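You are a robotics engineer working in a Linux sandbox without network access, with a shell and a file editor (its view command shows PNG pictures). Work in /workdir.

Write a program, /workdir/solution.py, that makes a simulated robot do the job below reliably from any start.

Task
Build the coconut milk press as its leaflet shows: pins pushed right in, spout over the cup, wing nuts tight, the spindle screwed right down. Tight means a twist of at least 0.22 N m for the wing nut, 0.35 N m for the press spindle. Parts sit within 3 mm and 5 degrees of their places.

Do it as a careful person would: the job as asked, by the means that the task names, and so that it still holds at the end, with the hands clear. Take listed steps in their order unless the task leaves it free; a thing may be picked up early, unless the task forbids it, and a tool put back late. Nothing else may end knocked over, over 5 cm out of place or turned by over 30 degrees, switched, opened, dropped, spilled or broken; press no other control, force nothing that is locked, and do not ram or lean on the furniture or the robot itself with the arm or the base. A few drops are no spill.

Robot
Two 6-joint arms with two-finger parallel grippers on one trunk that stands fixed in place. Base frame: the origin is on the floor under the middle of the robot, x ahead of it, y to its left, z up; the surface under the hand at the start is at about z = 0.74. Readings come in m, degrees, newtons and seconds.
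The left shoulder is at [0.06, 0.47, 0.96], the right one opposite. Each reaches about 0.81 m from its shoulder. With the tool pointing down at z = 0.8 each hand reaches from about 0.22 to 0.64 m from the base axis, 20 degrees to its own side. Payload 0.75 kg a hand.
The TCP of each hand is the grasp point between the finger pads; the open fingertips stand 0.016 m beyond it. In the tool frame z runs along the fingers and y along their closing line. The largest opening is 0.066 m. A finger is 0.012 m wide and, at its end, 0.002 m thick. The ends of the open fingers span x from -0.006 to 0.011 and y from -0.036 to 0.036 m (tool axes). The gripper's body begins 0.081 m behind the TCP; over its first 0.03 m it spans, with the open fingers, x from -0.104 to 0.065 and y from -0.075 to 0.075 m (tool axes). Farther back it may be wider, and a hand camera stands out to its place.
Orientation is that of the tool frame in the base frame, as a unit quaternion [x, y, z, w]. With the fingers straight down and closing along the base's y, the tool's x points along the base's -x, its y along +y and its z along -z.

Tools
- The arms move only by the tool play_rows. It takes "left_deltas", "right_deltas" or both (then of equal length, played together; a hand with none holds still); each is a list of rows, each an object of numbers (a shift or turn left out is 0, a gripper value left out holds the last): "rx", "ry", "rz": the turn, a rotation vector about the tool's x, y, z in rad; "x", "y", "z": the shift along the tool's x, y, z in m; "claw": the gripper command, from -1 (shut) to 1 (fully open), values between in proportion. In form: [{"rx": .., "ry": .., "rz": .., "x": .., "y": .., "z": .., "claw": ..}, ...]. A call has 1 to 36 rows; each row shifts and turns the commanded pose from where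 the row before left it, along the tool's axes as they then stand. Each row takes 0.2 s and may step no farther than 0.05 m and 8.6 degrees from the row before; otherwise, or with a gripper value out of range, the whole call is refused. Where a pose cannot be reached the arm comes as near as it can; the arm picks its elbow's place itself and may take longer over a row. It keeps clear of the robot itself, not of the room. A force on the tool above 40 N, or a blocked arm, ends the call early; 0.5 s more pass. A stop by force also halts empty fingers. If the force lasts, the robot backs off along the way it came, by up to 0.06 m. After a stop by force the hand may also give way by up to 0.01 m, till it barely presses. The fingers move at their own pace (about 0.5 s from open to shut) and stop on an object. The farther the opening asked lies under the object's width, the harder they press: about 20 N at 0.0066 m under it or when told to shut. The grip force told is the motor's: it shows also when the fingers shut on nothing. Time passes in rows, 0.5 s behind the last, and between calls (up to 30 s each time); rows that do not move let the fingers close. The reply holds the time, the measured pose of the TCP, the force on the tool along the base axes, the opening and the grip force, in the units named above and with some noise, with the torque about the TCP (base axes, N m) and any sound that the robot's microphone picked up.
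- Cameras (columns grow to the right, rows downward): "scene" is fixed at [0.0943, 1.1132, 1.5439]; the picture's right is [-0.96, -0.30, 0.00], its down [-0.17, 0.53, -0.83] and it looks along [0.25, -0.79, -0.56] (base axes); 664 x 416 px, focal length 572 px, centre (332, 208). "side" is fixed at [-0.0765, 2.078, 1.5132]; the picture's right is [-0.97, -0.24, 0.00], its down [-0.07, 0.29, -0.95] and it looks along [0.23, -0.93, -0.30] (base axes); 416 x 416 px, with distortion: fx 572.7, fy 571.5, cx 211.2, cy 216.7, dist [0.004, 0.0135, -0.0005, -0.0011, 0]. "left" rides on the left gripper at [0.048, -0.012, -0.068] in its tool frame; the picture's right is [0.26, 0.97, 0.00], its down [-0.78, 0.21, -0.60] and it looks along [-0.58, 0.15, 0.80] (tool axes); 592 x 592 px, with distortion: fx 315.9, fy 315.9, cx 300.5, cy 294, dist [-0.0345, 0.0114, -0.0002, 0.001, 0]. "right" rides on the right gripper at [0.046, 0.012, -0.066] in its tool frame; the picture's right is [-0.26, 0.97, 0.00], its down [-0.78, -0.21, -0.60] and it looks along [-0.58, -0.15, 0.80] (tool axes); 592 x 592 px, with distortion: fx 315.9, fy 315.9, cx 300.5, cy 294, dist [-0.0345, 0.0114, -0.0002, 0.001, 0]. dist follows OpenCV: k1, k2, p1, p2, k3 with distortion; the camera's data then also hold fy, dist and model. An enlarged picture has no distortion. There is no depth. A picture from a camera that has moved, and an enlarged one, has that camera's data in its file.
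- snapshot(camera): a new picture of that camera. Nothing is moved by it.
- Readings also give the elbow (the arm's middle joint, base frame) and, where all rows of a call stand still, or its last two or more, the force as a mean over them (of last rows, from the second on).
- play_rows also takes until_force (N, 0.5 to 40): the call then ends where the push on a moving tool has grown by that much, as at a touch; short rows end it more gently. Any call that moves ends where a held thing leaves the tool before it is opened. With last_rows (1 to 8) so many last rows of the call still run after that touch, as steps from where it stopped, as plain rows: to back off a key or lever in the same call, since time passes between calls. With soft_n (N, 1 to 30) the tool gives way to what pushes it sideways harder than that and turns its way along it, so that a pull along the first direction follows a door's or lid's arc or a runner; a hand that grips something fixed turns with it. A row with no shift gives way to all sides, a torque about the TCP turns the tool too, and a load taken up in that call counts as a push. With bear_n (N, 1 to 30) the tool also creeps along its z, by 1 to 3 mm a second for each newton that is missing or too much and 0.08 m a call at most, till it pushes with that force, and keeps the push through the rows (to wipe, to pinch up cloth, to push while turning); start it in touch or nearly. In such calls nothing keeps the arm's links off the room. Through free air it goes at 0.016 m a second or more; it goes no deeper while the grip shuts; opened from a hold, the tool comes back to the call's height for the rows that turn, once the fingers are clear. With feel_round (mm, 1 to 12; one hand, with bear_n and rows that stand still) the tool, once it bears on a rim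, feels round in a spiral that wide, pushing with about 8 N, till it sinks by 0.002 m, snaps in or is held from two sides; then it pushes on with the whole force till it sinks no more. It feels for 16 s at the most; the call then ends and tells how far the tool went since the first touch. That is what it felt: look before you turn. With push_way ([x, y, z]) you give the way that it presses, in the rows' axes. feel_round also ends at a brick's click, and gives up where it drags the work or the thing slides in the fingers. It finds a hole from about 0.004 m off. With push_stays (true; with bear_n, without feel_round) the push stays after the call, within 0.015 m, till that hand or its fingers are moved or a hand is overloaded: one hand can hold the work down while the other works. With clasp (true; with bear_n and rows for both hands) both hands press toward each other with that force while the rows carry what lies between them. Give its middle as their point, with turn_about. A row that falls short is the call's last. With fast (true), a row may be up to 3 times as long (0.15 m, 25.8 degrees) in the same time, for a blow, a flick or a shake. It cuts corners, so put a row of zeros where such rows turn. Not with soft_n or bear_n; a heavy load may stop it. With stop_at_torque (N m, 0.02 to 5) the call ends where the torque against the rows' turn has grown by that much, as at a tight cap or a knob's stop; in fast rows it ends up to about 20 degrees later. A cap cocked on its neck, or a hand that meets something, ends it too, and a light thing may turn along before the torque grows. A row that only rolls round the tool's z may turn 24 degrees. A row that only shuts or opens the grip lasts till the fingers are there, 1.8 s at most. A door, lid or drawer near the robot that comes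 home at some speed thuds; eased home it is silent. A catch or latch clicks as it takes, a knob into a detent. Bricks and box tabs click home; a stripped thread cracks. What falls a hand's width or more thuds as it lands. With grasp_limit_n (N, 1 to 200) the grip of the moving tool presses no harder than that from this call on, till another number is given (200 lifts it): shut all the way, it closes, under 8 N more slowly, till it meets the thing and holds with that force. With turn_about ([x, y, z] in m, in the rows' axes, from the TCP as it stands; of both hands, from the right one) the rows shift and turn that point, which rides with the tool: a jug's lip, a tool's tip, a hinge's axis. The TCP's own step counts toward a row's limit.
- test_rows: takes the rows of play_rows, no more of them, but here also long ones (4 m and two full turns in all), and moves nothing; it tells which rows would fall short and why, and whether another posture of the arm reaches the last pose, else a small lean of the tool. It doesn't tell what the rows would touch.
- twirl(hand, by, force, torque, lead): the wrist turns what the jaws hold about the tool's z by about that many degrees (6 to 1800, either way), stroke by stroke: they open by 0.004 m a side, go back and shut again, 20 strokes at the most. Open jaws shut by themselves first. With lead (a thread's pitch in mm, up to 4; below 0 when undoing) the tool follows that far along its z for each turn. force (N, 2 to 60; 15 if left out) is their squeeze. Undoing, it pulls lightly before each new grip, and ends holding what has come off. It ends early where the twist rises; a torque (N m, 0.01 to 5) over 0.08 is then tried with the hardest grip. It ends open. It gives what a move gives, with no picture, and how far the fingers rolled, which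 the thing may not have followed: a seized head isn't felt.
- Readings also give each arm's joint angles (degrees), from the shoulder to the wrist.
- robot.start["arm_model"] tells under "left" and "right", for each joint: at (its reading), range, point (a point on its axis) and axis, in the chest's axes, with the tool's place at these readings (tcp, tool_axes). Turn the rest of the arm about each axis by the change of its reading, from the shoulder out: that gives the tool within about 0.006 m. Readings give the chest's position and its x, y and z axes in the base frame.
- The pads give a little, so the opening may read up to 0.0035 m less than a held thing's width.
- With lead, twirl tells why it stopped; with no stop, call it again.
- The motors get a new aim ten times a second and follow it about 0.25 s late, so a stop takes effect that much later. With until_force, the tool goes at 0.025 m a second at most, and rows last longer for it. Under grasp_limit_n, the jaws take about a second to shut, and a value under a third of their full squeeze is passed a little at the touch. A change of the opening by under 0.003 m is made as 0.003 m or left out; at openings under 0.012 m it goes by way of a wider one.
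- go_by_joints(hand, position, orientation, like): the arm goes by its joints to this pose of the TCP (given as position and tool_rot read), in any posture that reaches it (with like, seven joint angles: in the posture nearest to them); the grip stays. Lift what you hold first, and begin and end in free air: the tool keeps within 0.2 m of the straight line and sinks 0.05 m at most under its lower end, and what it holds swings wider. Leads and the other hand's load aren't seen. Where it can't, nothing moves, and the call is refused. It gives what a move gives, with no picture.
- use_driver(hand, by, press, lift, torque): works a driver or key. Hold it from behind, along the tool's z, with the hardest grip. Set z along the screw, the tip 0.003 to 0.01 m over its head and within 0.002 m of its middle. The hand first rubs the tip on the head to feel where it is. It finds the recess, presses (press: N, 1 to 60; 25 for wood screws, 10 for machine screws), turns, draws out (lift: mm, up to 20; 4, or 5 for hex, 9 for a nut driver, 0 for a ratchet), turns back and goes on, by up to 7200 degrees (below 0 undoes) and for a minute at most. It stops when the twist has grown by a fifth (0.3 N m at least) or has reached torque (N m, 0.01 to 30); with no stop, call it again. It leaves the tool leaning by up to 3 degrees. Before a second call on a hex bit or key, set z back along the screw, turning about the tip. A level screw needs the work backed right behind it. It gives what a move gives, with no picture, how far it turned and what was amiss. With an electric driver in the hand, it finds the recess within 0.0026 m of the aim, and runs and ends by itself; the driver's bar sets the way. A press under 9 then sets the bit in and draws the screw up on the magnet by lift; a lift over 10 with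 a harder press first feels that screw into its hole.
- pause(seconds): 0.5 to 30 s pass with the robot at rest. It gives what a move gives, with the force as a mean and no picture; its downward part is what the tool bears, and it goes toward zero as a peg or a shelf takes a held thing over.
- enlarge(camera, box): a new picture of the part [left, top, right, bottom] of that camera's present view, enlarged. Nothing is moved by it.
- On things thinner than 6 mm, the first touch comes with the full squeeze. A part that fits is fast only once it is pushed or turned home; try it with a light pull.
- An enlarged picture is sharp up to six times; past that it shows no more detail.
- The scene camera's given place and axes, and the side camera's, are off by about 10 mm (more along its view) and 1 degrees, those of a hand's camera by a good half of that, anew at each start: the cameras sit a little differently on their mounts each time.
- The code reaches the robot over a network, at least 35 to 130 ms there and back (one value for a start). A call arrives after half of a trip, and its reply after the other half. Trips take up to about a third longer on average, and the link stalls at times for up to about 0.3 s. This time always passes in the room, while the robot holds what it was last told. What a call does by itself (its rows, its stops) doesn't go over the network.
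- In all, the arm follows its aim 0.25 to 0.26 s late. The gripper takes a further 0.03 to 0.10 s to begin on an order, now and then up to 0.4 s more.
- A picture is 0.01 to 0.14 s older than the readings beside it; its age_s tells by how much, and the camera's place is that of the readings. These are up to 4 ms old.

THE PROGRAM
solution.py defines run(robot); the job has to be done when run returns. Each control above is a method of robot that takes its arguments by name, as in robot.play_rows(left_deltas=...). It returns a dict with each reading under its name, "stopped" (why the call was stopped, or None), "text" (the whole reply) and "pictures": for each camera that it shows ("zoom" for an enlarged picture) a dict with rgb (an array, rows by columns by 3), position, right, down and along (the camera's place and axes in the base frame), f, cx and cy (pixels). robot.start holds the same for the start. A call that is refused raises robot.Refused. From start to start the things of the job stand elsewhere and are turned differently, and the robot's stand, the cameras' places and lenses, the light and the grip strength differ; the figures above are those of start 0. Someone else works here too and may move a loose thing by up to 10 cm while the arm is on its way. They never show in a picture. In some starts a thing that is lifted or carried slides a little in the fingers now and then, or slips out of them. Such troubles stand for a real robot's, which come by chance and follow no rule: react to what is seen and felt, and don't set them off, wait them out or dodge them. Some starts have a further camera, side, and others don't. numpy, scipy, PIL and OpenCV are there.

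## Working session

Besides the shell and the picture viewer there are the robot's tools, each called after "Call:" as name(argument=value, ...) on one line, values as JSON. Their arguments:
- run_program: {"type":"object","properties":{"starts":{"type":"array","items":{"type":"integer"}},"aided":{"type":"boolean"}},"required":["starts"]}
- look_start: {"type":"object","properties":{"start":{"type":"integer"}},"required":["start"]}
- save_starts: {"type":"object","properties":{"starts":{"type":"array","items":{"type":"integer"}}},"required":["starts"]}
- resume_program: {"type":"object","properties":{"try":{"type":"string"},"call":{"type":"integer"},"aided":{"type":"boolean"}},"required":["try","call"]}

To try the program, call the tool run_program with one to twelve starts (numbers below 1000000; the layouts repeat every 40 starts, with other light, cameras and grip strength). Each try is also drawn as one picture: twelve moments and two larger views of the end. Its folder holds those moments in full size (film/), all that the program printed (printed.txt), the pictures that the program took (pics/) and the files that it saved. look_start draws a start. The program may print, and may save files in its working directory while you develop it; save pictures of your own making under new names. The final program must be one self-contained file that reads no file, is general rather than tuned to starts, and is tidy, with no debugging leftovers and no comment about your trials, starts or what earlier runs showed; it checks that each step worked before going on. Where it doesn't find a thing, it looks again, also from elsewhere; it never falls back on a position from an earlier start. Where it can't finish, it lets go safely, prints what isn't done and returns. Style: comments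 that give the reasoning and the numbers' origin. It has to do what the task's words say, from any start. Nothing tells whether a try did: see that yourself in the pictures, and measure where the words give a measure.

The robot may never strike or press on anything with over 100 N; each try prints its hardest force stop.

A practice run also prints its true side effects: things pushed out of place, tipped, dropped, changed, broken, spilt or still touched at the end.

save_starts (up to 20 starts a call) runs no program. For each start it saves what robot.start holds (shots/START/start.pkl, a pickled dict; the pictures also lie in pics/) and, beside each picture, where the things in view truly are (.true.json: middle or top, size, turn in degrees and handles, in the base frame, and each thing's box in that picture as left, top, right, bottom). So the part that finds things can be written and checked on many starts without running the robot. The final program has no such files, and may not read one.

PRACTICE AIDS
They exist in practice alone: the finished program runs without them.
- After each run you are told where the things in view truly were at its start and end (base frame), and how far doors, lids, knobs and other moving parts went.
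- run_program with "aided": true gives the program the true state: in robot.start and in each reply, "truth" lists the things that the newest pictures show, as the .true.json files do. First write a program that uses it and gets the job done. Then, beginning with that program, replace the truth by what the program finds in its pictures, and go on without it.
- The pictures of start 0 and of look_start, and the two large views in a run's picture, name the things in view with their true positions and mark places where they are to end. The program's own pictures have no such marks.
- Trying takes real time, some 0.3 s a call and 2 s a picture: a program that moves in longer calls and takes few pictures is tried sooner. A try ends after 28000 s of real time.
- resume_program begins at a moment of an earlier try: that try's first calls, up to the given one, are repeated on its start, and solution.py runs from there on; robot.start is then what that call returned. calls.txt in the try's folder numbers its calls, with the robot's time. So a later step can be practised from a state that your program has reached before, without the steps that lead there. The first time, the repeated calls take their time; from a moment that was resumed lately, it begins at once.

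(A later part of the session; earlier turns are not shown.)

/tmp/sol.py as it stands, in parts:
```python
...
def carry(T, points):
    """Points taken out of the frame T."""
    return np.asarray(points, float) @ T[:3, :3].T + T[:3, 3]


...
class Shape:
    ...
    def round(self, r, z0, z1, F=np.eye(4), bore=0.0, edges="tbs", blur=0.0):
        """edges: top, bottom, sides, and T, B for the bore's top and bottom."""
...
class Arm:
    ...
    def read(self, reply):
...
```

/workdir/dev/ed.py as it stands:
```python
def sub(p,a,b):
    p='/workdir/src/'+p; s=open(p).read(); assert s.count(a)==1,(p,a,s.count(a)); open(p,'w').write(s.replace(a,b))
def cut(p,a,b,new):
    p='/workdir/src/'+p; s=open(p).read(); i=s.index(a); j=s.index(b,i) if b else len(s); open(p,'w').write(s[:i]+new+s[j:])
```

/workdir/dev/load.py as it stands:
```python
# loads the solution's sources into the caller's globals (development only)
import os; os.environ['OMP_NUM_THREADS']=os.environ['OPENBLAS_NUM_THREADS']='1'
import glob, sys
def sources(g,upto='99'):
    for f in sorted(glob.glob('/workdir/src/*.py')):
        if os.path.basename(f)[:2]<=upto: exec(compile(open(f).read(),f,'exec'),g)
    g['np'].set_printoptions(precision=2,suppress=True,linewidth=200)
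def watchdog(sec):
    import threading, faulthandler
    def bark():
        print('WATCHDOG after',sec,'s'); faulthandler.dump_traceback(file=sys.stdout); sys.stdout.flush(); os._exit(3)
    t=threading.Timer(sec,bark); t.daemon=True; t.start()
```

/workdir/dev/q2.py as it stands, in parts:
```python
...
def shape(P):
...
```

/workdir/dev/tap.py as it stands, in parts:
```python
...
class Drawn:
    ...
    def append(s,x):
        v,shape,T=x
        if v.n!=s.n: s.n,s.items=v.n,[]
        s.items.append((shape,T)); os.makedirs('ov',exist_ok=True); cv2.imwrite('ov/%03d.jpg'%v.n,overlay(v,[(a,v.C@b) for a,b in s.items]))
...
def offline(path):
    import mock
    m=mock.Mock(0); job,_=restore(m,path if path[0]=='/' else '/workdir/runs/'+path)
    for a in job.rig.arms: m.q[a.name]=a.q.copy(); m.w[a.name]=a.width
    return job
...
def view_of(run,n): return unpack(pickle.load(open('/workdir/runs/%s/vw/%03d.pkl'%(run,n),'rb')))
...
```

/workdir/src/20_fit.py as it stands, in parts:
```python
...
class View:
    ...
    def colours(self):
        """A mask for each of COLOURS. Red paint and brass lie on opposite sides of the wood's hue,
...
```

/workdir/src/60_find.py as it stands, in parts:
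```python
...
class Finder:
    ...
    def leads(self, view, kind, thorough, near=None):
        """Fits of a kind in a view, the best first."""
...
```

```bash
cd /workdir; cat src/60_find.py
```

```text
# ---------------------------------------------------------------- finding things

# Merits of a fit: beyond doubt even from afar, and good enough in a close-up.
SURE, LIKELY = 0.72, 0.55


def patches(view, colour, height):
    """Patches of a colour, largest first, as (area in square metres, place if it lies at this height)."""
    mask = cv2.morphologyEx(view.colours()[colour].astype(np.uint8), cv2.MORPH_CLOSE, np.ones((5, 5), np.uint8))
    _, _, stats, centres = cv2.connectedComponentsWithStats(mask)
    places = view.on_level(centres[1:], height)
    areas = stats[1:, cv2.CC_STAT_AREA] * (view.project(places)[1] / view.f) ** 2
    return sorted(zip(areas, places), key=lambda p: -p[0])


def lying(kind, rest, yaw, place):
    """The pose of a part in one of its rests, with its middle over a place on a level top."""
    T = turn(Z, yaw) @ rest
    return moved(T, place - carry(T, kind.shape.middle) * [1, 1, 0])


class Finder:
    """Finds the base, the boards and the loose parts, wherever they are."""

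    def __init__(self, rig, eyes):
        self.rig, self.eyes = rig, eyes
        self.base = None

    def first_sight(self):
        """The base is the largest red thing on the table. The arms aren't calibrated yet."""
        left, right = self.rig.arms
        for arm, y in ((left, 0.05), (right, -0.05), (left, 0.25), (right, -0.25)):
            place = np.array([0.48, y, TABLE])
            for radius in (0.5, 0.18):
                view = self.eyes.watch([arm], place, radius, 0.42, 60)
                found = [p for area, p in patches(view, "red", TABLE + 0.02) if area > 0.01 and 0.2 < p[0] < 0.8]
                if not found:
                    break
                place = found[0] - 0.02 * Z
            else:
                priors = [Fit(lying(BASE, np.eye(4), yaw, place), spread((10, 10, 15), (3, 3, 7)))
                          for yaw in np.arange(0, 360, 20) * DEG]
                fit = locate(view, BASE.shape, priors, tries=60)
                fit = refine(view, BASE.shape, fit.T, Fit(fit.T, spread(20, 5)))
                print('first', fit.score)
                if fit.score > 0.55:
                    if not self.base:
                        self.base = Thing(BASE, fit.T)
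                        self.rig.things.append(self.base)
                    self.base.T = self.eyes.sighted(view, fit)[0]
                    return
        raise Trouble("the base is nowhere to be seen")

    def calibrate(self, arm, off=3.0):
        """Look at the base, which may be so many mm off, from one more posture unlike those before."""
        eyes, base = self.eyes, self.base
        before = np.array([s[1] for s in eyes.sightings if s[0] is arm]).reshape(-1, 6)

        def dislike(_, q, toward):
            novelty = norm((q[..., None, :] - before) * [1, 1, 1, 1, 1, 0.5], axis=-1).min(-1, initial=1.4)
            return -1.5 * novelty + np.maximum(np.abs(q[..., 3]) - 1.5, 0)

        view = eyes.watch([arm], base.middle, 0.15, 0.33, 55, [base], dislike)
        across = lever(base.middle - view.eye)
        prior = Fit(base.T, across @ eyes.camera_doubt(view) @ across.T + spread((off, off, 1), (0.3, 0.3, off / 2)))
        fit = locate(view, BASE.shape, [prior], eyes.blinds(base), tries=100, keep=4)
        fit = refine(view, BASE.shape, fit.T, Fit(fit.T, spread(20, 5)), eyes.blinds(base))
        print(arm.name, 'score %.2f' % fit.score, change(prior.T, fit.T, BASE.shape.middle) / np.repeat([MM, DEG], 3))
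        if fit.score > LIKELY:
            base.T, misfit = eyes.sighted(view, fit)
        return fit.score > LIKELY

    def relocate(self, arm):
        """Find the base where it has been moved to."""
        self.eyes.spell += 1
        if not (self.calibrate(arm, 10) or self.calibrate(self.rig.other(arm), 35)):
            self.first_sight()
        for arm in self.rig.other(arm), arm:
            self.calibrate(arm)

    def grounded(self, kind, T, eye):
        """The pose T slid along the line of sight till the part lies on what is under it."""
        corners = carry(T, kind.shape.corners)
        gap = (corners[:, 2] - self.rig.top(corners, 3 * MM)).min()
        sight = carry(T, kind.shape.middle) - eye
        return moved(T, sight * gap / -min(sight[2], -0.3 * norm(sight)))

    def pin_down(self, view, kind, T, blinds, off=3.0, lean=6.0, tries=30):
        """Fit a loose thing near the pose T, which is so many mm and degrees in doubt; parts may lean
        on the edge of a board. What the picture leaves open is settled by the top that it lies on."""
        shape = kind.shape
        doubt = spread((off, off, max(off, 4)), lean) if kind in PARTS else spread((off, off, 4), (0.4, 0.4, 6))
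        fit = locate(view, shape, [Fit(T, doubt)], blinds, tries)
        if kind in PARTS:
            fit = refine(view, shape, fit.T, Fit(self.grounded(kind, fit.T, view.eye), doubt), blinds, 4)
        else:
            fit.T = pose(rot(heading(fit.T[:3, 0]) * Z), (*fit.T[:2, 3], TABLE))
        if kind.colour:  # edges alone are too little to go by
            inside = carry(fit.T, kind.paint)
            u, v = np.round(view.project(inside[view.sees(inside, blinds=blinds)])[0]).astype(int).T
            fit.score *= min(1, 0.5 + (view.colours()[kind.colour][v, u].sum() + 0.25) / (len(u) + 0.5))
        if kind is BOARD:  # parts hide some of its edge; but wherever wood meets wood there, the board is the lighter
            rim = carry(fit.T, BOARD_RIM * MM)
            seen = view.sees(rim[0], blinds=blinds) & view.sees(rim[1], blinds=blinds)
            u, v = np.intp(view.project(rim[:, seen])[0]).transpose(2, 0, 1)
            wood, light = view.colours()["wood"][v, u].all(0), view.rgb[v, u].mean(2)
            fit.score = (fit.score + 0.1) * (wood & (light[0] > 1.15 * light[1])).sum() / (wood.sum() + 1)
        # A round part that is upside down or on its side looks much like one that stands.
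        fallen = kind.stands and kind is not POST and fit.T[2, 2] < 0.8
        fit.eye, fit.score = view.eye, fit.score / kind.clarity - 0.1 * fallen
        return fit

    def hits(self, view, kind, rests, places, reach, pixels):
        """Coarse search: each rest at each yaw is slid round each place, over the picture shrunk till
        the thing's radius has about so many pixels. Gives the best response and pose for each place and rest."""
        shape, hits = kind.shape, []
        for place in places:
            zoom = view.f / view.project(place)[1]
            level = int(np.clip(np.log2(shape.size * zoom / pixels), 0, 3))
            half = np.full(2, min(int(reach * zoom / 2 ** level) + 1, view.SLIDE))
            for rest in rests:
                period = 360 // len(kind.symmetries) if abs(rest[2, 2]) > 0.99 else 360
                best = (0, None)
                yaws = np.arange(0, period, 15 if shape.size < 0.05 or period < 20 else 7.5)
                for yaw in (np.arange(-30, 31, 5) if kind is LEAFLET else yaws) * DEG:  # that faces the robot
                    T = lying(kind, rest, yaw, place)
                    trace = Trace(view, shape, T, None, 80)
                    if trace.share > 0.3 and len(trace) > 12:
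                        response = view.slide(trace.uv, trace.bins, trace.weights, level, half)
                        if kind.colour:
                            paint = view.project(carry(T, kind.paint))[0]
                            response += 0.25 * view.slide(paint, view.BINS + COLOURS.index(kind.colour), np.ones(len(paint)), level, half)
                        if response.max() > best[0]:
                            middle = carry(T, shape.middle)
                            step = (np.array(np.unravel_index(response.argmax(), response.shape))[::-1] - half) * 2 ** level
                            best = response.max(), moved(T, view.on_level(view.project(middle)[0] + step, middle[2]) - middle)
                if best[0]:
                    hits.append(best)
        return sorted(hits, key=lambda hit: -hit[0])

    def guesses(self, view, kind, thorough, near=None):
        """Likely poses of a kind in a view, or only near a place. Unless the search is thorough,
        only the usual rests are tried, and only where the kind's colour shows."""
        size = kind.shape.size
        fine = thorough and kind in PARTS
        reach = float(np.clip(0.9 * size, 0.03, 0.04 if fine else 0.06))
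        if near is not None:
            places, reach = np.array([near]), max(0.015, 0.35 * size)
        elif kind.colour in ("red", "brass") and not thorough:
            places = [p for area, p in patches(view, kind.colour, TABLE + 0.012) if 0.06 < area / size ** 2 < 4]
            places, reach = np.reshape(places, (-1, 3)), min(0.5 * size, 0.04)
        else:
            places = np.array([(x, y, TABLE) for x in np.arange(0.26, 0.92, 1.4 * reach) for y in np.arange(-0.7, 0.7, 1.4 * reach)])
        leaflet = [(t.shape, t.T, -5 * MM) for t in self.found(LEAFLET)]
        places = places[view.sees(places + 0.01 * Z, blinds=leaflet) & self.in_reach(places, kind)]
        rests = [np.eye(4)] * (kind is not RACK)
        if kind in PARTS:
            places[:, 2] = self.rig.top(places)
            heights = np.array([carry(rest, kind.weight)[2] for rest in kind.rests])
            if thorough or not kind.stands:
                rests = [r for r, height in zip(kind.rests, heights) if thorough or height < 1.6 * heights.min()]
            elif kind is POST:  # it is looked for in its holders
                rests = []
        if kind is POST and thorough:  # it may also lie with one end on something
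            tipped = [turn(cross(rest[:3, 2], Z), a * DEG) @ rest for rest in rests if abs(rest[2, 2]) < 0.5 for a in (-22, 22)]
            rests += [moved(T, -carry(T, kind.shape.corners)[:, 2].min() * Z) for T in tipped]
        poses = (T for _, T in self.hits(view, kind, rests, places, reach, 28 if fine else 14) if not self.ruled_out(kind, T, view.eye))
        # Wood grain responds to the coarse search about as well as bright steel does, so many hits are followed up.
        poses = list(itertools.islice(poses, 4 * kind.count + 2 * len(rests) + 60 * fine))
        host, haunts = HAUNTS.get(kind, (None, []))
        for thing, haunt in itertools.product(self.found(host), haunts):
            fits = [locate(view, kind.shape, [Fit(thing.T @ T, spread(4, (1, 1, 4)))], tries=10) for T in haunt]
            poses += [fit.T for fit in sorted(fits, key=lambda fit: -fit.score)[:2] if fit.score > 0.3]
        return poses

    def in_reach(self, places, kind):
        """Whether places lie beyond the table's near edge and where a hand can get to. The leaflet
        stands farther back, but before the robot; those to the sides belong to other work."""
        if kind is LEAFLET:
            return (places[..., 0] > 0.6) & (np.abs(places[..., 1]) < 0.45)
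        far = np.min([norm((places - arm.shoulder)[..., :2], axis=-1) for arm in self.rig.arms], 0)
        return (places[..., 0] > 0.23) & (far < 0.8)

    def found(self, kind):
        return [t for t in self.rig.things if t.kind is kind]

    def ruled_out(self, kind, T, eye):
        """Whether a thing so placed would be off the table or in a known one, or is just that one seen amiss."""
        middle = carry(T, kind.shape.middle)
        if not self.in_reach(middle, kind):
            return True
        if kind not in PARTS:
            return kind is not RACK and any(norm(t.middle - middle) < 0.18 for t in self.rig.things if t.kind in TOPS)
        points = carry(T, 0.8 * kind.balls[:, :3] + 0.2 * kind.shape.middle)
        covered = np.zeros(len(points), bool)
        for thing in self.rig.things:
            if thing.kind in (*PARTS, LEAFLET) and norm(thing.middle - points[0]) < 2 * kind.shape.size + thing.shape.size + 0.1:
                back = inv(thing.T)
                alike = norm(thing.middle - middle) < 0.3 * min(thing.shape.size, kind.shape.size)
                if alike or (thing.shape.gap(carry(back, points)) < -1.5 * MM).mean() > 0.15:
                    return True
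                covered |= thing.shape.hides(carry(back, eye), carry(back, points + 0.03 * unit(points - eye)), 1.5 * MM)
        return covered.mean() > 0.6

    def leads(self, view, kind, thorough, near=None):
        """Fits of a kind in a view, the best first."""
        blinds = self.eyes.blinds(None)
        view.explain(blinds)
        fits = [self.pin_down(view, kind, T, blinds, 3 + 20 * kind.shape.size) for T in self.guesses(view, kind, thorough, near)]
        for fit in fits:
            if kind is POST:
                self.demand(view, POST, STUD, fit)
            elif kind is LEAFLET:
                fit.score *= fit.share
        return sorted((fit for fit in fits if fit.share > 0.5), key=lambda fit: -fit.merit)

    def close_fit(self, view, kind, T, blinds):
        """The best fit in a close view of a thing that should be at the pose T."""
        fit = self.pin_down(view, kind, T, blinds, 4, tries=80)
        if fit.merit < SURE:
            fit = max(fit, self.pin_down(view, kind, T, blinds, 8, 10, 200), key=lambda fit: fit.merit)
        return fit

    def demand(self, view, kind, telltale, fit):
        """Lower a fit's score unless the piece shows that tells the kind from other things: any two
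        long edges look like a post but for its stud, and the pan is round but for its spout."""
        blinds = [(kind.shape, fit.T, -0.3 * MM), *self.eyes.blinds(None)]
        piece = refine(view, telltale.shape, fit.T, Fit(fit.T, spread(0.5, 0.5)), blinds, 3)
        fit.score *= min(1, 0.5 + 1.2 * piece.score * piece.share - 0.15 * (kind is POST))
        return fit

    def close_up(self, kind, T):
        """Look closely at where a thing is thought to be; gives the best fit there."""
        guess = Thing(kind, T)
        sights = [guess] + [Thing(SPOUT, T @ turn(Z, a * DEG)) for a in range(0, 360, 60) if kind is PAN] + [Thing(STUD, T)] * (kind is POST)
        view = self.eyes.watch(self.rig.arms, guess.middle, guess.shape.size + 0.02 + 0.02 * (kind is PAN), 0.17 + guess.shape.size, 60, sights)
        blinds = self.eyes.blinds(None)
        view.explain(blinds)
        fits = [self.close_fit(view, kind, T, blinds)]
        if kind is POST:
            self.demand(view, POST, STUD, fits[0])
        if fits[0].merit < SURE or kind is NUT:  # a nut's rests look alike from afar
            fits += self.leads(view, kind, not kind.stands, guess.middle)[:1]
        fit = max(fits, key=lambda fit: fit.merit)
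        if kind is PAN:
            turns = [self.pin_down(view, PAN, fit.T @ turn(Z, a), blinds) for a in np.arange(0, 360, 22.5) * DEG]
            fit = max((self.demand(view, PAN, SPOUT, fit) for fit in turns), key=lambda fit: fit.merit)
        self.eyes.drawn.append((view, kind.shape, inv(view.C) @ fit.T))
        print('  v%d close %s %.2f' % (view.n, kind.name, fit.merit), carry(fit.T, kind.shape.middle) / MM, 'tilt %.0f' % (angle(fit.T[:3, 2], Z) / DEG))
        return fit

    def search(self, views, kind, thorough=False):
        """Add what is missing of a kind to the known things. Nothing counts as found till a second,
        closer look from elsewhere has borne it out."""
        def adopt(fit):
            if self.missing([kind]) and not self.ruled_out(kind, fit.T, fit.eye):
                self.rig.things.append(Thing(kind, fit.T))
                self.rig.things[-1].doubtful = kind in PARTS and fit.merit < SURE

        if not self.missing([kind]):
            return
        t0 = time.time()
        leads = sorted((fit for view in views for fit in self.leads(view, kind, thorough)), key=lambda fit: -fit.merit)
        print(kind.name, '%.1fs' % (time.time() - t0), [(round(float(f.merit), 2), (carry(f.T, kind.shape.middle) * 1e3).astype(int).tolist()) for f in leads[:5]])
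        tried, likely = [], []
        for fit in leads:
            middle = carry(fit.T, kind.shape.middle)
            if (self.missing([kind]) and fit.merit > max([0.45] + [f.merit - 0.15 for f in likely][kind.count - 1:]) and len(tried) < kind.count + 2
                    and all(norm(middle - p) > 0.02 for p in tried) and not self.ruled_out(kind, fit.T, fit.eye)):
                tried.append(middle)
                with contextlib.suppress(Trouble):  # where no camera gets, no hand would
                    fit = fit if kind is LEAFLET else self.close_up(kind, fit.T)
                    if fit.merit > SURE:
                        adopt(fit)
                    elif fit.merit > LIKELY:
                        likely.append(fit)
        for fit in sorted(likely, key=lambda fit: -fit.merit):
            adopt(fit)

    def missing(self, kinds):
        return [kind for kind in kinds if len(self.found(kind)) < kind.count]

    def tour(self, places, radius, slope):
        views = []
        for x, y in places:
            with contextlib.suppress(Trouble):  # the other places' pictures overlap this one's
                views.append(self.eyes.watch([self.rig.arms[int(y < 0)]], np.array([x, y, TABLE]), radius, 0.5, slope))
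        return views

    def find(self, kinds, near=None):
        """Search the table, ever more closely and from other sides, till all of these kinds are found."""
        fine = [(0.36, 0.42), (0.62, 0.42), (0.6, 0.18), (0.36, 0.16), (0.36, -0.12), (0.6, -0.14), (0.6, -0.4), (0.36, -0.4)]
        rounds = [([(0.47, 0.32), (0.47, -0.27)], 0.26, 65, False), (fine, 0.18, 75, False), ([], 0, 0, True), (fine, 0.18, 50, True)]
        if near is not None:
            rounds = [([near[:2]], 0.17, 75, False), ([], 0, 0, True), ([near[:2]], 0.2, 50, True), *rounds]
        views = []
        for places, radius, slope, thorough in rounds:
            if self.missing(kinds):
                views = self.tour(places, radius, slope) or views
                for kind in kinds:
                    self.search(views, kind, thorough)
        return not self.missing(kinds)

    def in_press(self, thing):
        """Look for a part where it last was in the press, or hanging in it. Tells whether it is there."""
        turns = np.arange(0, 180, 30 if thing.kind in (NUT, SPINDLE) else 180) * DEG
        for slope in (50, 25):
            with contextlib.suppress(Trouble):
                view = self.eyes.watch(self.rig.arms, thing.middle, thing.shape.size + 0.03, 0.2 + thing.shape.size, slope, [thing])
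                priors = [Fit(thing.T @ turn(Z, a), spread(off, (off, off, 12))) for a in turns for off in (3, 9)]
                fit = locate(view, thing.shape, priors, self.eyes.blinds(thing), tries=100)
                self.eyes.drawn.append((view, thing.shape, inv(view.C) @ fit.T))
                print('  v%d in press %s %.2f share %.2f' % (view.n, thing.name, fit.merit / thing.kind.clarity, fit.share), change(thing.T, fit.T) / np.repeat([MM, DEG], 3))
                if fit.merit > (LIKELY + 0.1) * thing.kind.clarity and fit.share > 0.3:
                    thing.attach(self.base)
                    thing.T = fit.T
                    return True
        return False

    def find_again(self, thing):
        """Look for a thing that has been moved or dropped, first round where it was."""
        if thing is self.base:
            return self.relocate(next(arm for arm in self.rig.arms if not arm.held))
        if np.abs(carry(inv(self.base.T), thing.middle)[:2]).max() < 0.1 and self.in_press(thing):
            return
        # A doubtful thing beside it may be just this one, seen amiss.
        gone = [t for t in self.rig.things if t is thing or t.doubtful and norm(t.middle - thing.middle) < 0.08]
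        self.rig.things[:] = [t for t in self.rig.things if t not in gone]
        self.find([thing.kind, *{t.kind for t in gone} - {thing.kind}], thing.middle)

    def survey(self):
        """Calibrate the arms and find everything. Till then the arms keep above the tallest part
        (a post on its board) and above the leaflet, which stands at the back."""
        rig = self.rig
        unknown = [obstacle("table's load", 180, 1000, -900, 900, 0, 920), obstacle("table's back", 620, 1000, -900, 900, 0, 1010)]
        rig.things += unknown
        try:
            self.look_round()
        finally:
            rig.things.remove(unknown[0])
            if self.found(LEAFLET):
                rig.things.remove(unknown[1])

    def look_round(self):
        rig = self.rig
        for arm in rig.arms:
            self.eyes.find_mount(arm)
        self.first_sight()
        for arm in rig.arms * 4:
            if not self.calibrate(arm):
                self.relocate(arm)
        if any(sum(sighting[0] is arm for sighting in self.eyes.sightings) < 4 for arm in rig.arms):
            raise Trouble("the base shows too seldom to calibrate the arms by it")
        # The leaflet stands behind the base. Its cells look alike, so all of it should be in view.
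        sheet = Thing(LEAFLET, shift(0.8, self.base.middle[1], TABLE))
        views = [self.eyes.watch([arm], sheet.middle, 0.34, 0.55, 40, [sheet]) for arm in rig.arms]
        self.search(views, LEAFLET, True)
        self.find((BOARD, RACK, *PARTS))
```

```bash
cd /workdir; export OMP_NUM_THREADS=1 OPENBLAS_NUM_THREADS=1; ls -t dev | head -8; grep -n "wood" src/*.py | cut -c1-220; cat dev/tap.py | head -120
```

```text
tap.py
__pycache__
t11.py
t10.py
multi.sh
t9.py
mo
p6.py
src/20_fit.py:5:COLOURS = ("red", "brass", "wood", "black")
src/20_fit.py:68:        """A mask for each of COLOURS. Red paint and brass lie on opposite sides of the wood's hue,
src/20_fit.py:69:        whatever the brightness; the boards' wood is far warmer than steel or paper."""
src/60_find.py:104:        if kind is BOARD:  # parts hide some of its edge; but wherever wood meets wood there, the board is the lighter
src/60_find.py:108:            wood, light = view.colours()["wood"][v, u].all(0), view.rgb[v, u].mean(2)
src/60_find.py:109:            fit.score = (fit.score + 0.1) * (wood & (light[0] > 1.15 * light[1])).sum() / (wood.sum() + 1)
# development helpers: loads the sources, draws overlays, saves views
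import load, pickle, os
load.sources(globals())
def overlay(view,items,scale=1):
    im=np.ascontiguousarray(view.rgb[...,::-1]).copy()
    if scale!=1: im=cv2.resize(im,None,fx=scale,fy=scale,interpolation=cv2.INTER_CUBIC)
    cols=[(0,255,0),(255,0,255),(255,255,0),(0,255,255),(255,0,0),(0,128,255)]
    for k,(shape,T) in enumerate(items):
        for u,v in (Trace(view,shape,T,(),1500).uv+.5)*scale-.5: cv2.circle(im,(int(u*8+4),int(v*8+4)),5,cols[k%6],-1,cv2.LINE_AA,3)
    return im
def pack(v): return dict(png=cv2.imencode('.png',v.rgb)[1],f=v.f,cx=v.centre[0]+.5,cy=v.centre[1]+.5,C=v.C,blinds=[(('F',[w for w in range(67) if fingers_shape(w) is s][0]) if s not in (BODY,LINK) else ('B' if s is BODY else 'L',0),T,m) for s,T,m in v.blinds])
def unpack(d):
    v=View(dict(d,rgb=cv2.imdecode(d['png'],1)),d['C']); v.blinds=[(fingers_shape(k[1]) if k[0]=='F' else BODY if k[0]=='B' else LINK,T,m) for k,T,m in d['blinds']]; return v
NAMES={'base':'press base','cup':'white milk cup','pan':'drip pan','basket':'press basket','plunger':'press plunger','post':'press post','pin':'locking pin','crosshead':'press crosshead','wing nut':'wing nut','spindle':'press spindle','frame board':'press frame board','basket board':'press basket board','leaflet':'press leaflet'}
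class Drawn:
    def __init__(s): s.n,s.items=None,[]
    def append(s,x):
        v,shape,T=x
        if v.n!=s.n: s.n,s.items=v.n,[]
        s.items.append((shape,T)); os.makedirs('ov',exist_ok=True); cv2.imwrite('ov/%03d.jpg'%v.n,overlay(v,[(a,v.C@b) for a,b in s.items]))
class Tap:
    """wraps rig/eyes: counts calls, keeps truth and views"""
    def __init__(s,rig,eyes):
        s.rig,s.eyes,s.truth,s.views,s.calls,s.t0=rig,eyes,{},[],0,time.time(); s.last={}; s.data=[]; s.nv=0; eyes.drawn=Drawn()
        s.note(rig.robot.start); call,look=rig.call,eyes.look
        def tcall(m,**a):
            s.calls+=1; r=call(m,**a); s.note(r); s.last=r; r.get('stopped') and print('   STOP',s.calls,str(r['stopped'])[:110]); [print('   SHORT',s.calls,l[:6],l[l.find('('):][:120]) for l in r.get('text','').splitlines() if 'out of reach' in l]; s.data.append((s.calls,m,[(x.aim.copy(),x.q.copy(),x.force,x.moment) for x in rig.arms])); return r
        def tlook(*a,**k):
            v=look(*a,**k); v.n=s.nv; s.nv+=1; os.makedirs('vw',exist_ok=True); pickle.dump(pack(v),open('vw/%03d.pkl'%v.n,'wb')); return v
        rig.call,eyes.look=tcall,tlook
    def note(s,r):
        by={}
        for t in r.get('truth',[]) or []: by.setdefault(t['name'],[]).append(t)
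        for n,ts in by.items():
            old=[o for o in s.truth.get(n,[]) if all(norm(np.subtract(o['centre'],t['centre']))>.01 for t in ts)]
            s.truth[n]=(ts+old)[:2 if n in('press post','locking pin','wing nut') else 1]
    def errors(s,only=None):
        out=[]
        for t in s.rig.things:
            if NAMES.get(t.name) in s.truth and (only is None or t.name in(only,'base')):
                d=min((t.middle-x['centre'] for x in s.truth[NAMES[t.name]]),key=norm)*1e3
                out.append('%s %s%s'%(t.name,np.round(d,1).tolist(),' WRONG' if norm(d)>15 else ''))
        return '; '.join(out)
KINDS={k.name:k for k in (BASE,BOARD,RACK,LEAFLET,*PARTS)}|{'frame board':BOARD,'basket board':BOARD}
def save(job,tap,name):
    rig=job.rig; th=[t for t in rig.things if t.name in KINDS]
    ref=lambda a: None if a is None else ('arm',rig.arms.index(a)) if isinstance(a,Arm) else ('thing',th.index(a))
    d=dict(calls=tap.calls,things=[(t.name,t.local,ref(t.anchor),t.seat) for t in th],
      arms=[{k:v for k,v in vars(a).items() if k not in('rig','held','bite','tried','run')}|dict(held=th.index(a.held) if a.held else None,bite=vars(a.bite) if getattr(a,'bite',None) else None) for a in rig.arms],
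      sightings=[(rig.arms.index(s[0]),*s[1:]) for s in job.eyes.sightings],spell=job.eyes.spell,doubt=job.eyes.doubt,extra=getattr(job,'extra',None),done=job.done)
    pickle.dump(d,open(f'ck_{name}.pkl','wb')); print('== checkpoint',name,'call',tap.calls,'t',int(time.time()-tap.t0))
def restore(robot,path):
    d=pickle.load(open(path,'rb')); start=robot.start
    fake=dict(pictures={h:a['lens'] for h,a in zip(HANDS,d['arms'])})
    for h in HANDS: fake|={h+'_joint angles':[0,20,0,70,0,80,0],h+'_position':np.zeros(3),h+'_contact_force':np.zeros(3),h+'_moment':np.zeros(3),h+'_grip_width':0}
    robot.start=fake; job=Job(robot); robot.start=start; rig=job.rig
    th=[Thing(KINDS[n],T) for n,T,_,_ in d['things']]
    for t,(_,_,r,seat) in zip(th,d['things']): t.anchor=None if r is None else rig.arms[r[1]] if r[0]=='arm' else th[r[1]]; t.seat=seat
    rig.things+=th+[Thing(RACK,T) for n,T,_,_ in d['things'] if n=='frame board']; job.finder.base=job.finder.found(BASE)[0]
    for a,v in zip(rig.arms,d['arms']):
        vars(a).update(v); a.held=None if v['held'] is None else th[v['held']]; a.bite=Bite(**{k:x for k,x in v['bite'].items() if k!='rough'}) if v['bite'] else None
    job.eyes.sightings=[(rig.arms[s[0]],*s[1:]) for s in d['sightings']]; job.eyes.spell=d['spell']; job.eyes.doubt=d['doubt']; job.extra=d.get('extra'); job.done=d.get('done') or [n for n in STEPS if job.part(n)]
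    return job,d['calls']
def harness(robot,body,ck=None,limit=2500,tail=25):
    import traceback,sys
    load.watchdog(limit); out=sys.stdout; sys.stdout=open('log.txt','w',buffering=1)
    job,calls=restore(robot,ck) if ck else (Job(robot),0)
    tap=Tap(job.rig,job.eyes); tap.calls=calls
    try: body(job,tap)
    except Exception: traceback.print_exc(file=sys.stdout,limit=-4)
    try: pickle.dump(tap.data,open('data.pkl','wb')); save(job,tap,'end')
    except Exception: traceback.print_exc(file=sys.stdout,limit=-4)
    sys.stdout=out; tail and print(''.join(open('log.txt').readlines()[-tail:]))
def offline(path):
    import mock
    m=mock.Mock(0); job,_=restore(m,path if path[0]=='/' else '/workdir/runs/'+path)
    for a in job.rig.arms: m.q[a.name]=a.q.copy(); m.w[a.name]=a.width
    return job
def worst(rig,balls,skip=(),arm=None):
    r=[(round(float(rig.room(balls,skip=[o for o in rig.things if o is not t]).min()/MM),1),t.name) for t in rig.standing(skip)]
    if arm: r.append((round(float(rig.room(balls,skip=rig.things,arm=arm).min()/MM),1),'arm'))
    return sorted(r)[:3]
def tru(tap,name,near):
    t=min(tap.truth[NAMES[name]],key=lambda x:norm(near-x['centre'])); return {k:v for k,v in t.items() if k not in('box','name','size')}
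def measure(job,tap,thing,seat,cam,msg='',move=False):
    g=job.hands.gauge(thing.anchor if isinstance(thing.anchor,Arm) else None,thing.middle,seat,thing,spread(2,(3,3,12)))
    v=job.eyes.watch([cam],thing.middle,.04,.22,30,[thing]) if move else job.eyes.look(cam,thing.middle,thing.shape.size+.015)
    g.take(v); L=inv(job.part('crosshead').T)@thing.T; t=tru(tap,thing.name,thing.middle)
    print('M',msg,'score %.2f'%g.scores[thing],'xyz',L[:3,3]/MM,'tilt %.1f yaw %.0f'%(angle(L[:3,2],Z)/DEG,heading(thing.T[:3,0])/DEG),'| true',t['centre'],t['yaw'],t['tilt'],t['foot_top_z'])

def view_of(run,n): return unpack(pickle.load(open('/workdir/runs/%s/vw/%03d.pkl'%(run,n),'rb')))
def dropper(job,tap,chance,seed):
    """practice only: now and then let the carried part go somewhere on its way"""
    rng=np.random.default_rng(seed); rig=job.rig; count={}
    for arm in rig.arms:
        def run(*paths,step=0.035,arm=arm,real=arm.run):
            T=arm.chain(np.array([paths[0][0],paths[-1][-1]])).T
            key=len(job.done)
            if arm.held and arm.held.kind is not BASE and norm(T[0,:3,3]-T[1,:3,3])>.08 and step==.035 and not count.get(key) and getattr(job,'stepping',0):
                count[key]=1
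                if rng.random()<(chance.get(arm.held.name,0) if isinstance(chance,dict) else chance):
                    path=np.vstack(paths); real(path[:max(2,int(len(path)*rng.uniform(.1,1)))]); t=arm.held
                    print('   DROP',t.name,t.middle/MM,'over base',carry(inv(job.finder.base.T),t.middle)/MM,'call',tap.calls)
                    arm.grip(arm.width+.014); arm.grip(0)
                    raise Trouble('the held thing left the tool (test)')
            real(*paths,step=step)
        arm.run=run
    again=job.finder.find_again
    def find_again(thing):
        again(thing); print('   FOUND',thing.name,[(np.round(t.middle/MM).tolist(),round(angle(t.T[:3,2],Z)/DEG)) for t in job.finder.found(thing.kind) if not t.seat],'TRUE',[(t['centre'],t.get('tilt')) for t in tap.truth.get(NAMES.get(thing.name),[])])
    job.finder.find_again=find_again
def full(robot,ck=None,limit=5000,upto=None,drops=0,seed=0):
    """the whole job (or the rest of it) with a checkpoint after each step"""
    def body(job,tap):
        import resource
        dropper(job,tap,drops,seed+int(abs(robot.start['left_position'][0]+robot.start['right_position'][1]*7)*1e5))
        insist=job.insist; job.deadline=time.monotonic()+limit-600
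        def tinsist(action,*a,**k):
            name=a[0] if a else action.__name__
            if ck and (name=='survey' or name in job.done or name=='tow' and 'survey' not in ck): return
```

```bash
cd /workdir; export OMP_NUM_THREADS=1 OPENBLAS_NUM_THREADS=1; sed -n 60,85p src/20_fit.py; cat dev/t11.py; cd dev; cat > t12.py <<'E'
from tap import *
import tap as T_
for n in (14,17):
    v=view_of('044_start52',n); c=v.colours()
    print(n, {k:round(float(m.mean()),2) for k,m in c.items()})
    cv2.imwrite('/tmp/a%d.png'%n,np.hstack([v.rgb[...,::-1],np.repeat(c['wood'][...,None],3,2).astype(np.uint8)*255]))
a=[cv2.resize(cv2.imread('/tmp/a%d.png'%n),(1000,500)) for n in (14,17)]
cv2.imwrite('/workdir/v/s1.png',np.vstack(a))
E
python t12.py
```

```text
                image = cv2.pyrDown(image)
            image = cv2.GaussianBlur(image, (0, 0), 0.6 if level else 0.9)
            gx, gy = (cv2.Sobel(image, cv2.CV_32F, *d, scale=1 / 8) for d in ((1, 0), (0, 1)))
            noise = np.median(norm(gx[::5, ::5], axis=2))
            self.cache[level] = gx, gy, max(float(noise), 0.4)
        return self.cache[level]

    def colours(self):
        """A mask for each of COLOURS. Red paint and brass lie on opposite sides of the wood's hue,
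        whatever the brightness; the boards' wood is far warmer than steel or paper."""
        if "colours" not in self.cache:
            r, g, b = cv2.GaussianBlur(self.rgb.astype(np.float32), (0, 0), 1.2).transpose(2, 0, 1) + 8
            hue = 1.3 * (r - g) / (r + g) - (g - b) / (g + b)
            hue -= np.clip(np.median(hue), -0.06, 0.06)  # takes out a colour cast
            masks = hue > 0.2, hue < -0.12, (r > 1.25 * b) & (hue < 0.2), (r < 0.8 * np.percentile(r, 60)) & (r < 1.25 * b)
            self.cache["colours"] = dict(zip(COLOURS, masks))
        return self.cache["colours"]

    def explain(self, solids):
        """Mark the edges of known solids (shape, pose, margin), so that they don't pass for another thing's."""
        self.explained[:] = 0
        for solid in solids:
            trace = Trace(self, *solid[:2], [other for other in solids if other is not solid], 3000)
            along = trace.normals @ [[0, 1], [-1, 0]] * (solid[0].step * MM * self.f / trace.depth / 2)[:, None]
            for uv, step, depth, direction in zip(trace.uv, along, trace.depth, trace.bins):
                cv2.line(self.explained[direction], np.intp(uv - step), np.intp(uv + step), 1, int(3 * MM * self.f / depth) + 1)
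from tap import *
j=offline('036_start18/ck_leftpost.pkl'); j.square_up(); s=j.seat('right post'); v=view_of('036_start18',19)
T0=moved(s.place(),.043*Z); th=Thing(POST,T0); bl=j.eyes.blinds(None)
tool=v.C@inv(j.rig.arms[1].mount)
def doubt(size):
    pv=lever(th.middle-carry(tool,np.array([PAD_X,0,TIP-4])*MM)); return pv@turned(spread(np.array([1.5,.7,1.5])*size,np.array([2,4,2])*size),tool)@pv.T
f=locate(v,POST.shape,[Fit(T0,doubt(1))],bl,tries=60); print(f.merit/.9,f.share,change(T0,f.T,POST.shape.middle)/np.repeat([MM,DEG],3))
t=time.time()
pr=[Fit(moved(T0,-d*Z),doubt(w)) for d in np.arange(0,.075,.008) for w in (2.5,7)]
f=locate(v,POST.shape,pr,bl,tries=50); print(f.merit/.9,f.share,change(T0,f.T,POST.shape.middle)/np.repeat([MM,DEG],3),time.time()-t)
14 {'red': 0.0, 'brass': 0.01, 'wood': 0.28, 'black': 0.3}
17 {'red': 0.0, 'brass': 0.01, 'wood': 0.29, 'black': 0.34}
```

View /workdir/v/s1.png

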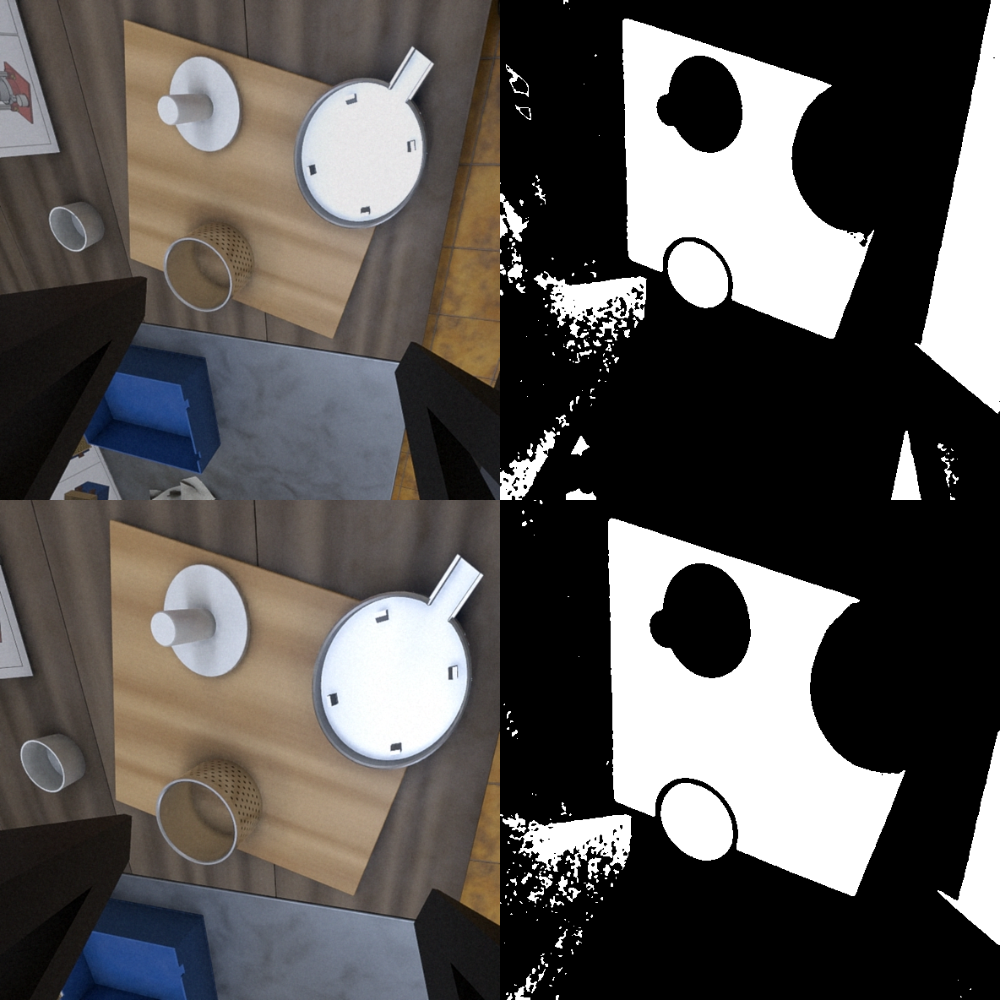

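```bash
cd /workdir/dev; export OMP_NUM_THREADS=1 OPENBLAS_NUM_THREADS=1; python - <<'E'
from ed import *
sub('60_find.py','''        if kind is BOARD:  # parts hide some of its edge; but wherever wood meets wood there, the board is the lighter
''','''        if kind is BOARD:  # parts hide some of its edge; but wherever it meets the table, the board is the lighter
''')
sub('60_find.py','''            wood, light = view.colours()["wood"][v, u].all(0), view.rgb[v, u].mean(2)
            fit.score = (fit.score + 0.1) * (wood & (light[0] > 1.15 * light[1])).sum() / (wood.sum() + 1)
''','''            wood, light = view.colours()["wood"][v, u], view.rgb[v, u].mean(2)
            lighter = wood[0] & (light[0] > 1.15 * light[1])
            fit.score = (fit.score + 0.1) * lighter.sum() / ((lighter | wood.all(0)).sum() + 1)
''')
E
cat > t13.py <<'E'
from tap import *
import sys
j=offline('036_start18/ck_survey.pkl'); F=j.finder
for run in sys.argv[1:]:
    lines=open('/workdir/runs/%s/log.txt'%run).read()
    j.rig.things[:]=[]
    out=[]
    for n in (14,15):
        try: v=view_of(run,n)
        except Exception as e: continue
        out.append([(round(float(f.merit),2),(carry(f.T,BOARD.shape.middle)*1e3).astype(int).tolist()[:2]) for f in F.leads(v,BOARD,False)[:3]])
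    print(run,out)
E
(timeout 200 python t13.py 044_start50 044_start52 044_start54 044_start56 > /tmp/o1 2>&1 &) ; timeout 200 python t13.py 044_start51 044_start53 044_start55 044_start58; sleep 5; cat /tmp/o1
```

```text
Traceback (most recent call last):
  File "/workdir/dev/t13.py", line 3, in <module>
    j=offline('036_start18/ck_survey.pkl'); F=j.finder
  File "/workdir/dev/tap.py", line 76, in offline
    m=mock.Mock(0); job,_=restore(m,path if path[0]=='/' else '/workdir/runs/'+path)
                          ~~~~~~~^^^^^^^^^^^^^^^^^^^^^^^^^^^^^^^^^^^^^^^^^^^^^^^^^^^
  File "/workdir/dev/tap.py", line 53, in restore
    d=pickle.load(open(path,'rb')); start=robot.start
                  ~~~~^^^^^^^^^^^
FileNotFoundError: [Errno 2] No such file or directory: '/workdir/runs/036_start18/ck_survey.pkl'
Traceback (most recent call last):
  File "/workdir/dev/t13.py", line 3, in <module>
    j=offline('036_start18/ck_survey.pkl'); F=j.finder
  File "/workdir/dev/tap.py", line 76, in offline
    m=mock.Mock(0); job,_=restore(m,path if path[0]=='/' else '/workdir/runs/'+path)
                          ~~~~~~~^^^^^^^^^^^^^^^^^^^^^^^^^^^^^^^^^^^^^^^^^^^^^^^^^^^
  File "/workdir/dev/tap.py", line 53, in restore
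    d=pickle.load(open(path,'rb')); start=robot.start
                  ~~~~^^^^^^^^^^^
FileNotFoundError: [Errno 2] No such file or directory: '/workdir/runs/036_start18/ck_survey.pkl'
```

```bash
cd /workdir/dev; export OMP_NUM_THREADS=1 OPENBLAS_NUM_THREADS=1; sed -i "s#036_start18/ck_survey#036_start18/ck_leftpost#" t13.py
(timeout 200 python t13.py 044_start50 044_start52 044_start54 044_start56 > /tmp/o1 2>&1 &) ; timeout 200 python t13.py 044_start51 044_start53 044_start55 044_start58; sleep 5; cat /tmp/o1
```

```text
044_start51 [[(0.55, [472, 322]), (0.35, [387, 340]), (0.35, [472, 365])], [(0.83, [490, -247]), (0.83, [490, -247]), (0.82, [490, -247])]]
044_start53 [[(0.82, [454, 363]), (0.79, [454, 363]), (0.19, [381, 91])], [(0.85, [463, -229]), (0.85, [463, -229]), (0.85, [463, -229])]]
044_start55 [[(0.68, [486, 306]), (0.65, [486, 306]), (0.63, [486, 306])], [(0.81, [449, -276]), (0.77, [449, -276]), (0.75, [449, -276])]]
044_start58 [[(0.6, [526, 279]), (0.43, [461, 280]), (0.43, [461, 280])], [(0.82, [519, -322]), (0.81, [519, -322]), (0.47, [466, -327])]]
044_start50 [[(0.27, [381, 239]), (0.21, [484, -24]), (0.11, [544, -23])], [(0.71, [466, 229]), (0.57, [440, 261]), (0.53, [442, 250])]]
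044_start52 [[(0.7, [477, 307]), (0.69, [477, 307]), (-0.01, [408, 610])], [(0.8, [469, -255]), (0.8, [469, -255]), (0.78, [469, -255])]]
044_start54 [[(0.74, [527, 272]), (0.74, [527, 272]), (0.73, [527, 272])], [(0.77, [524, -315]), (0.77, [524, -315]), (0.6, [463, -316])]]
044_start56 [[(0.8, [492, 437]), (0.8, [492, 437]), (0.79, [492, 437])], [(0.89, [446, -175]), (0.84, [491, 441]), (0.47, [411, -178])]]
```

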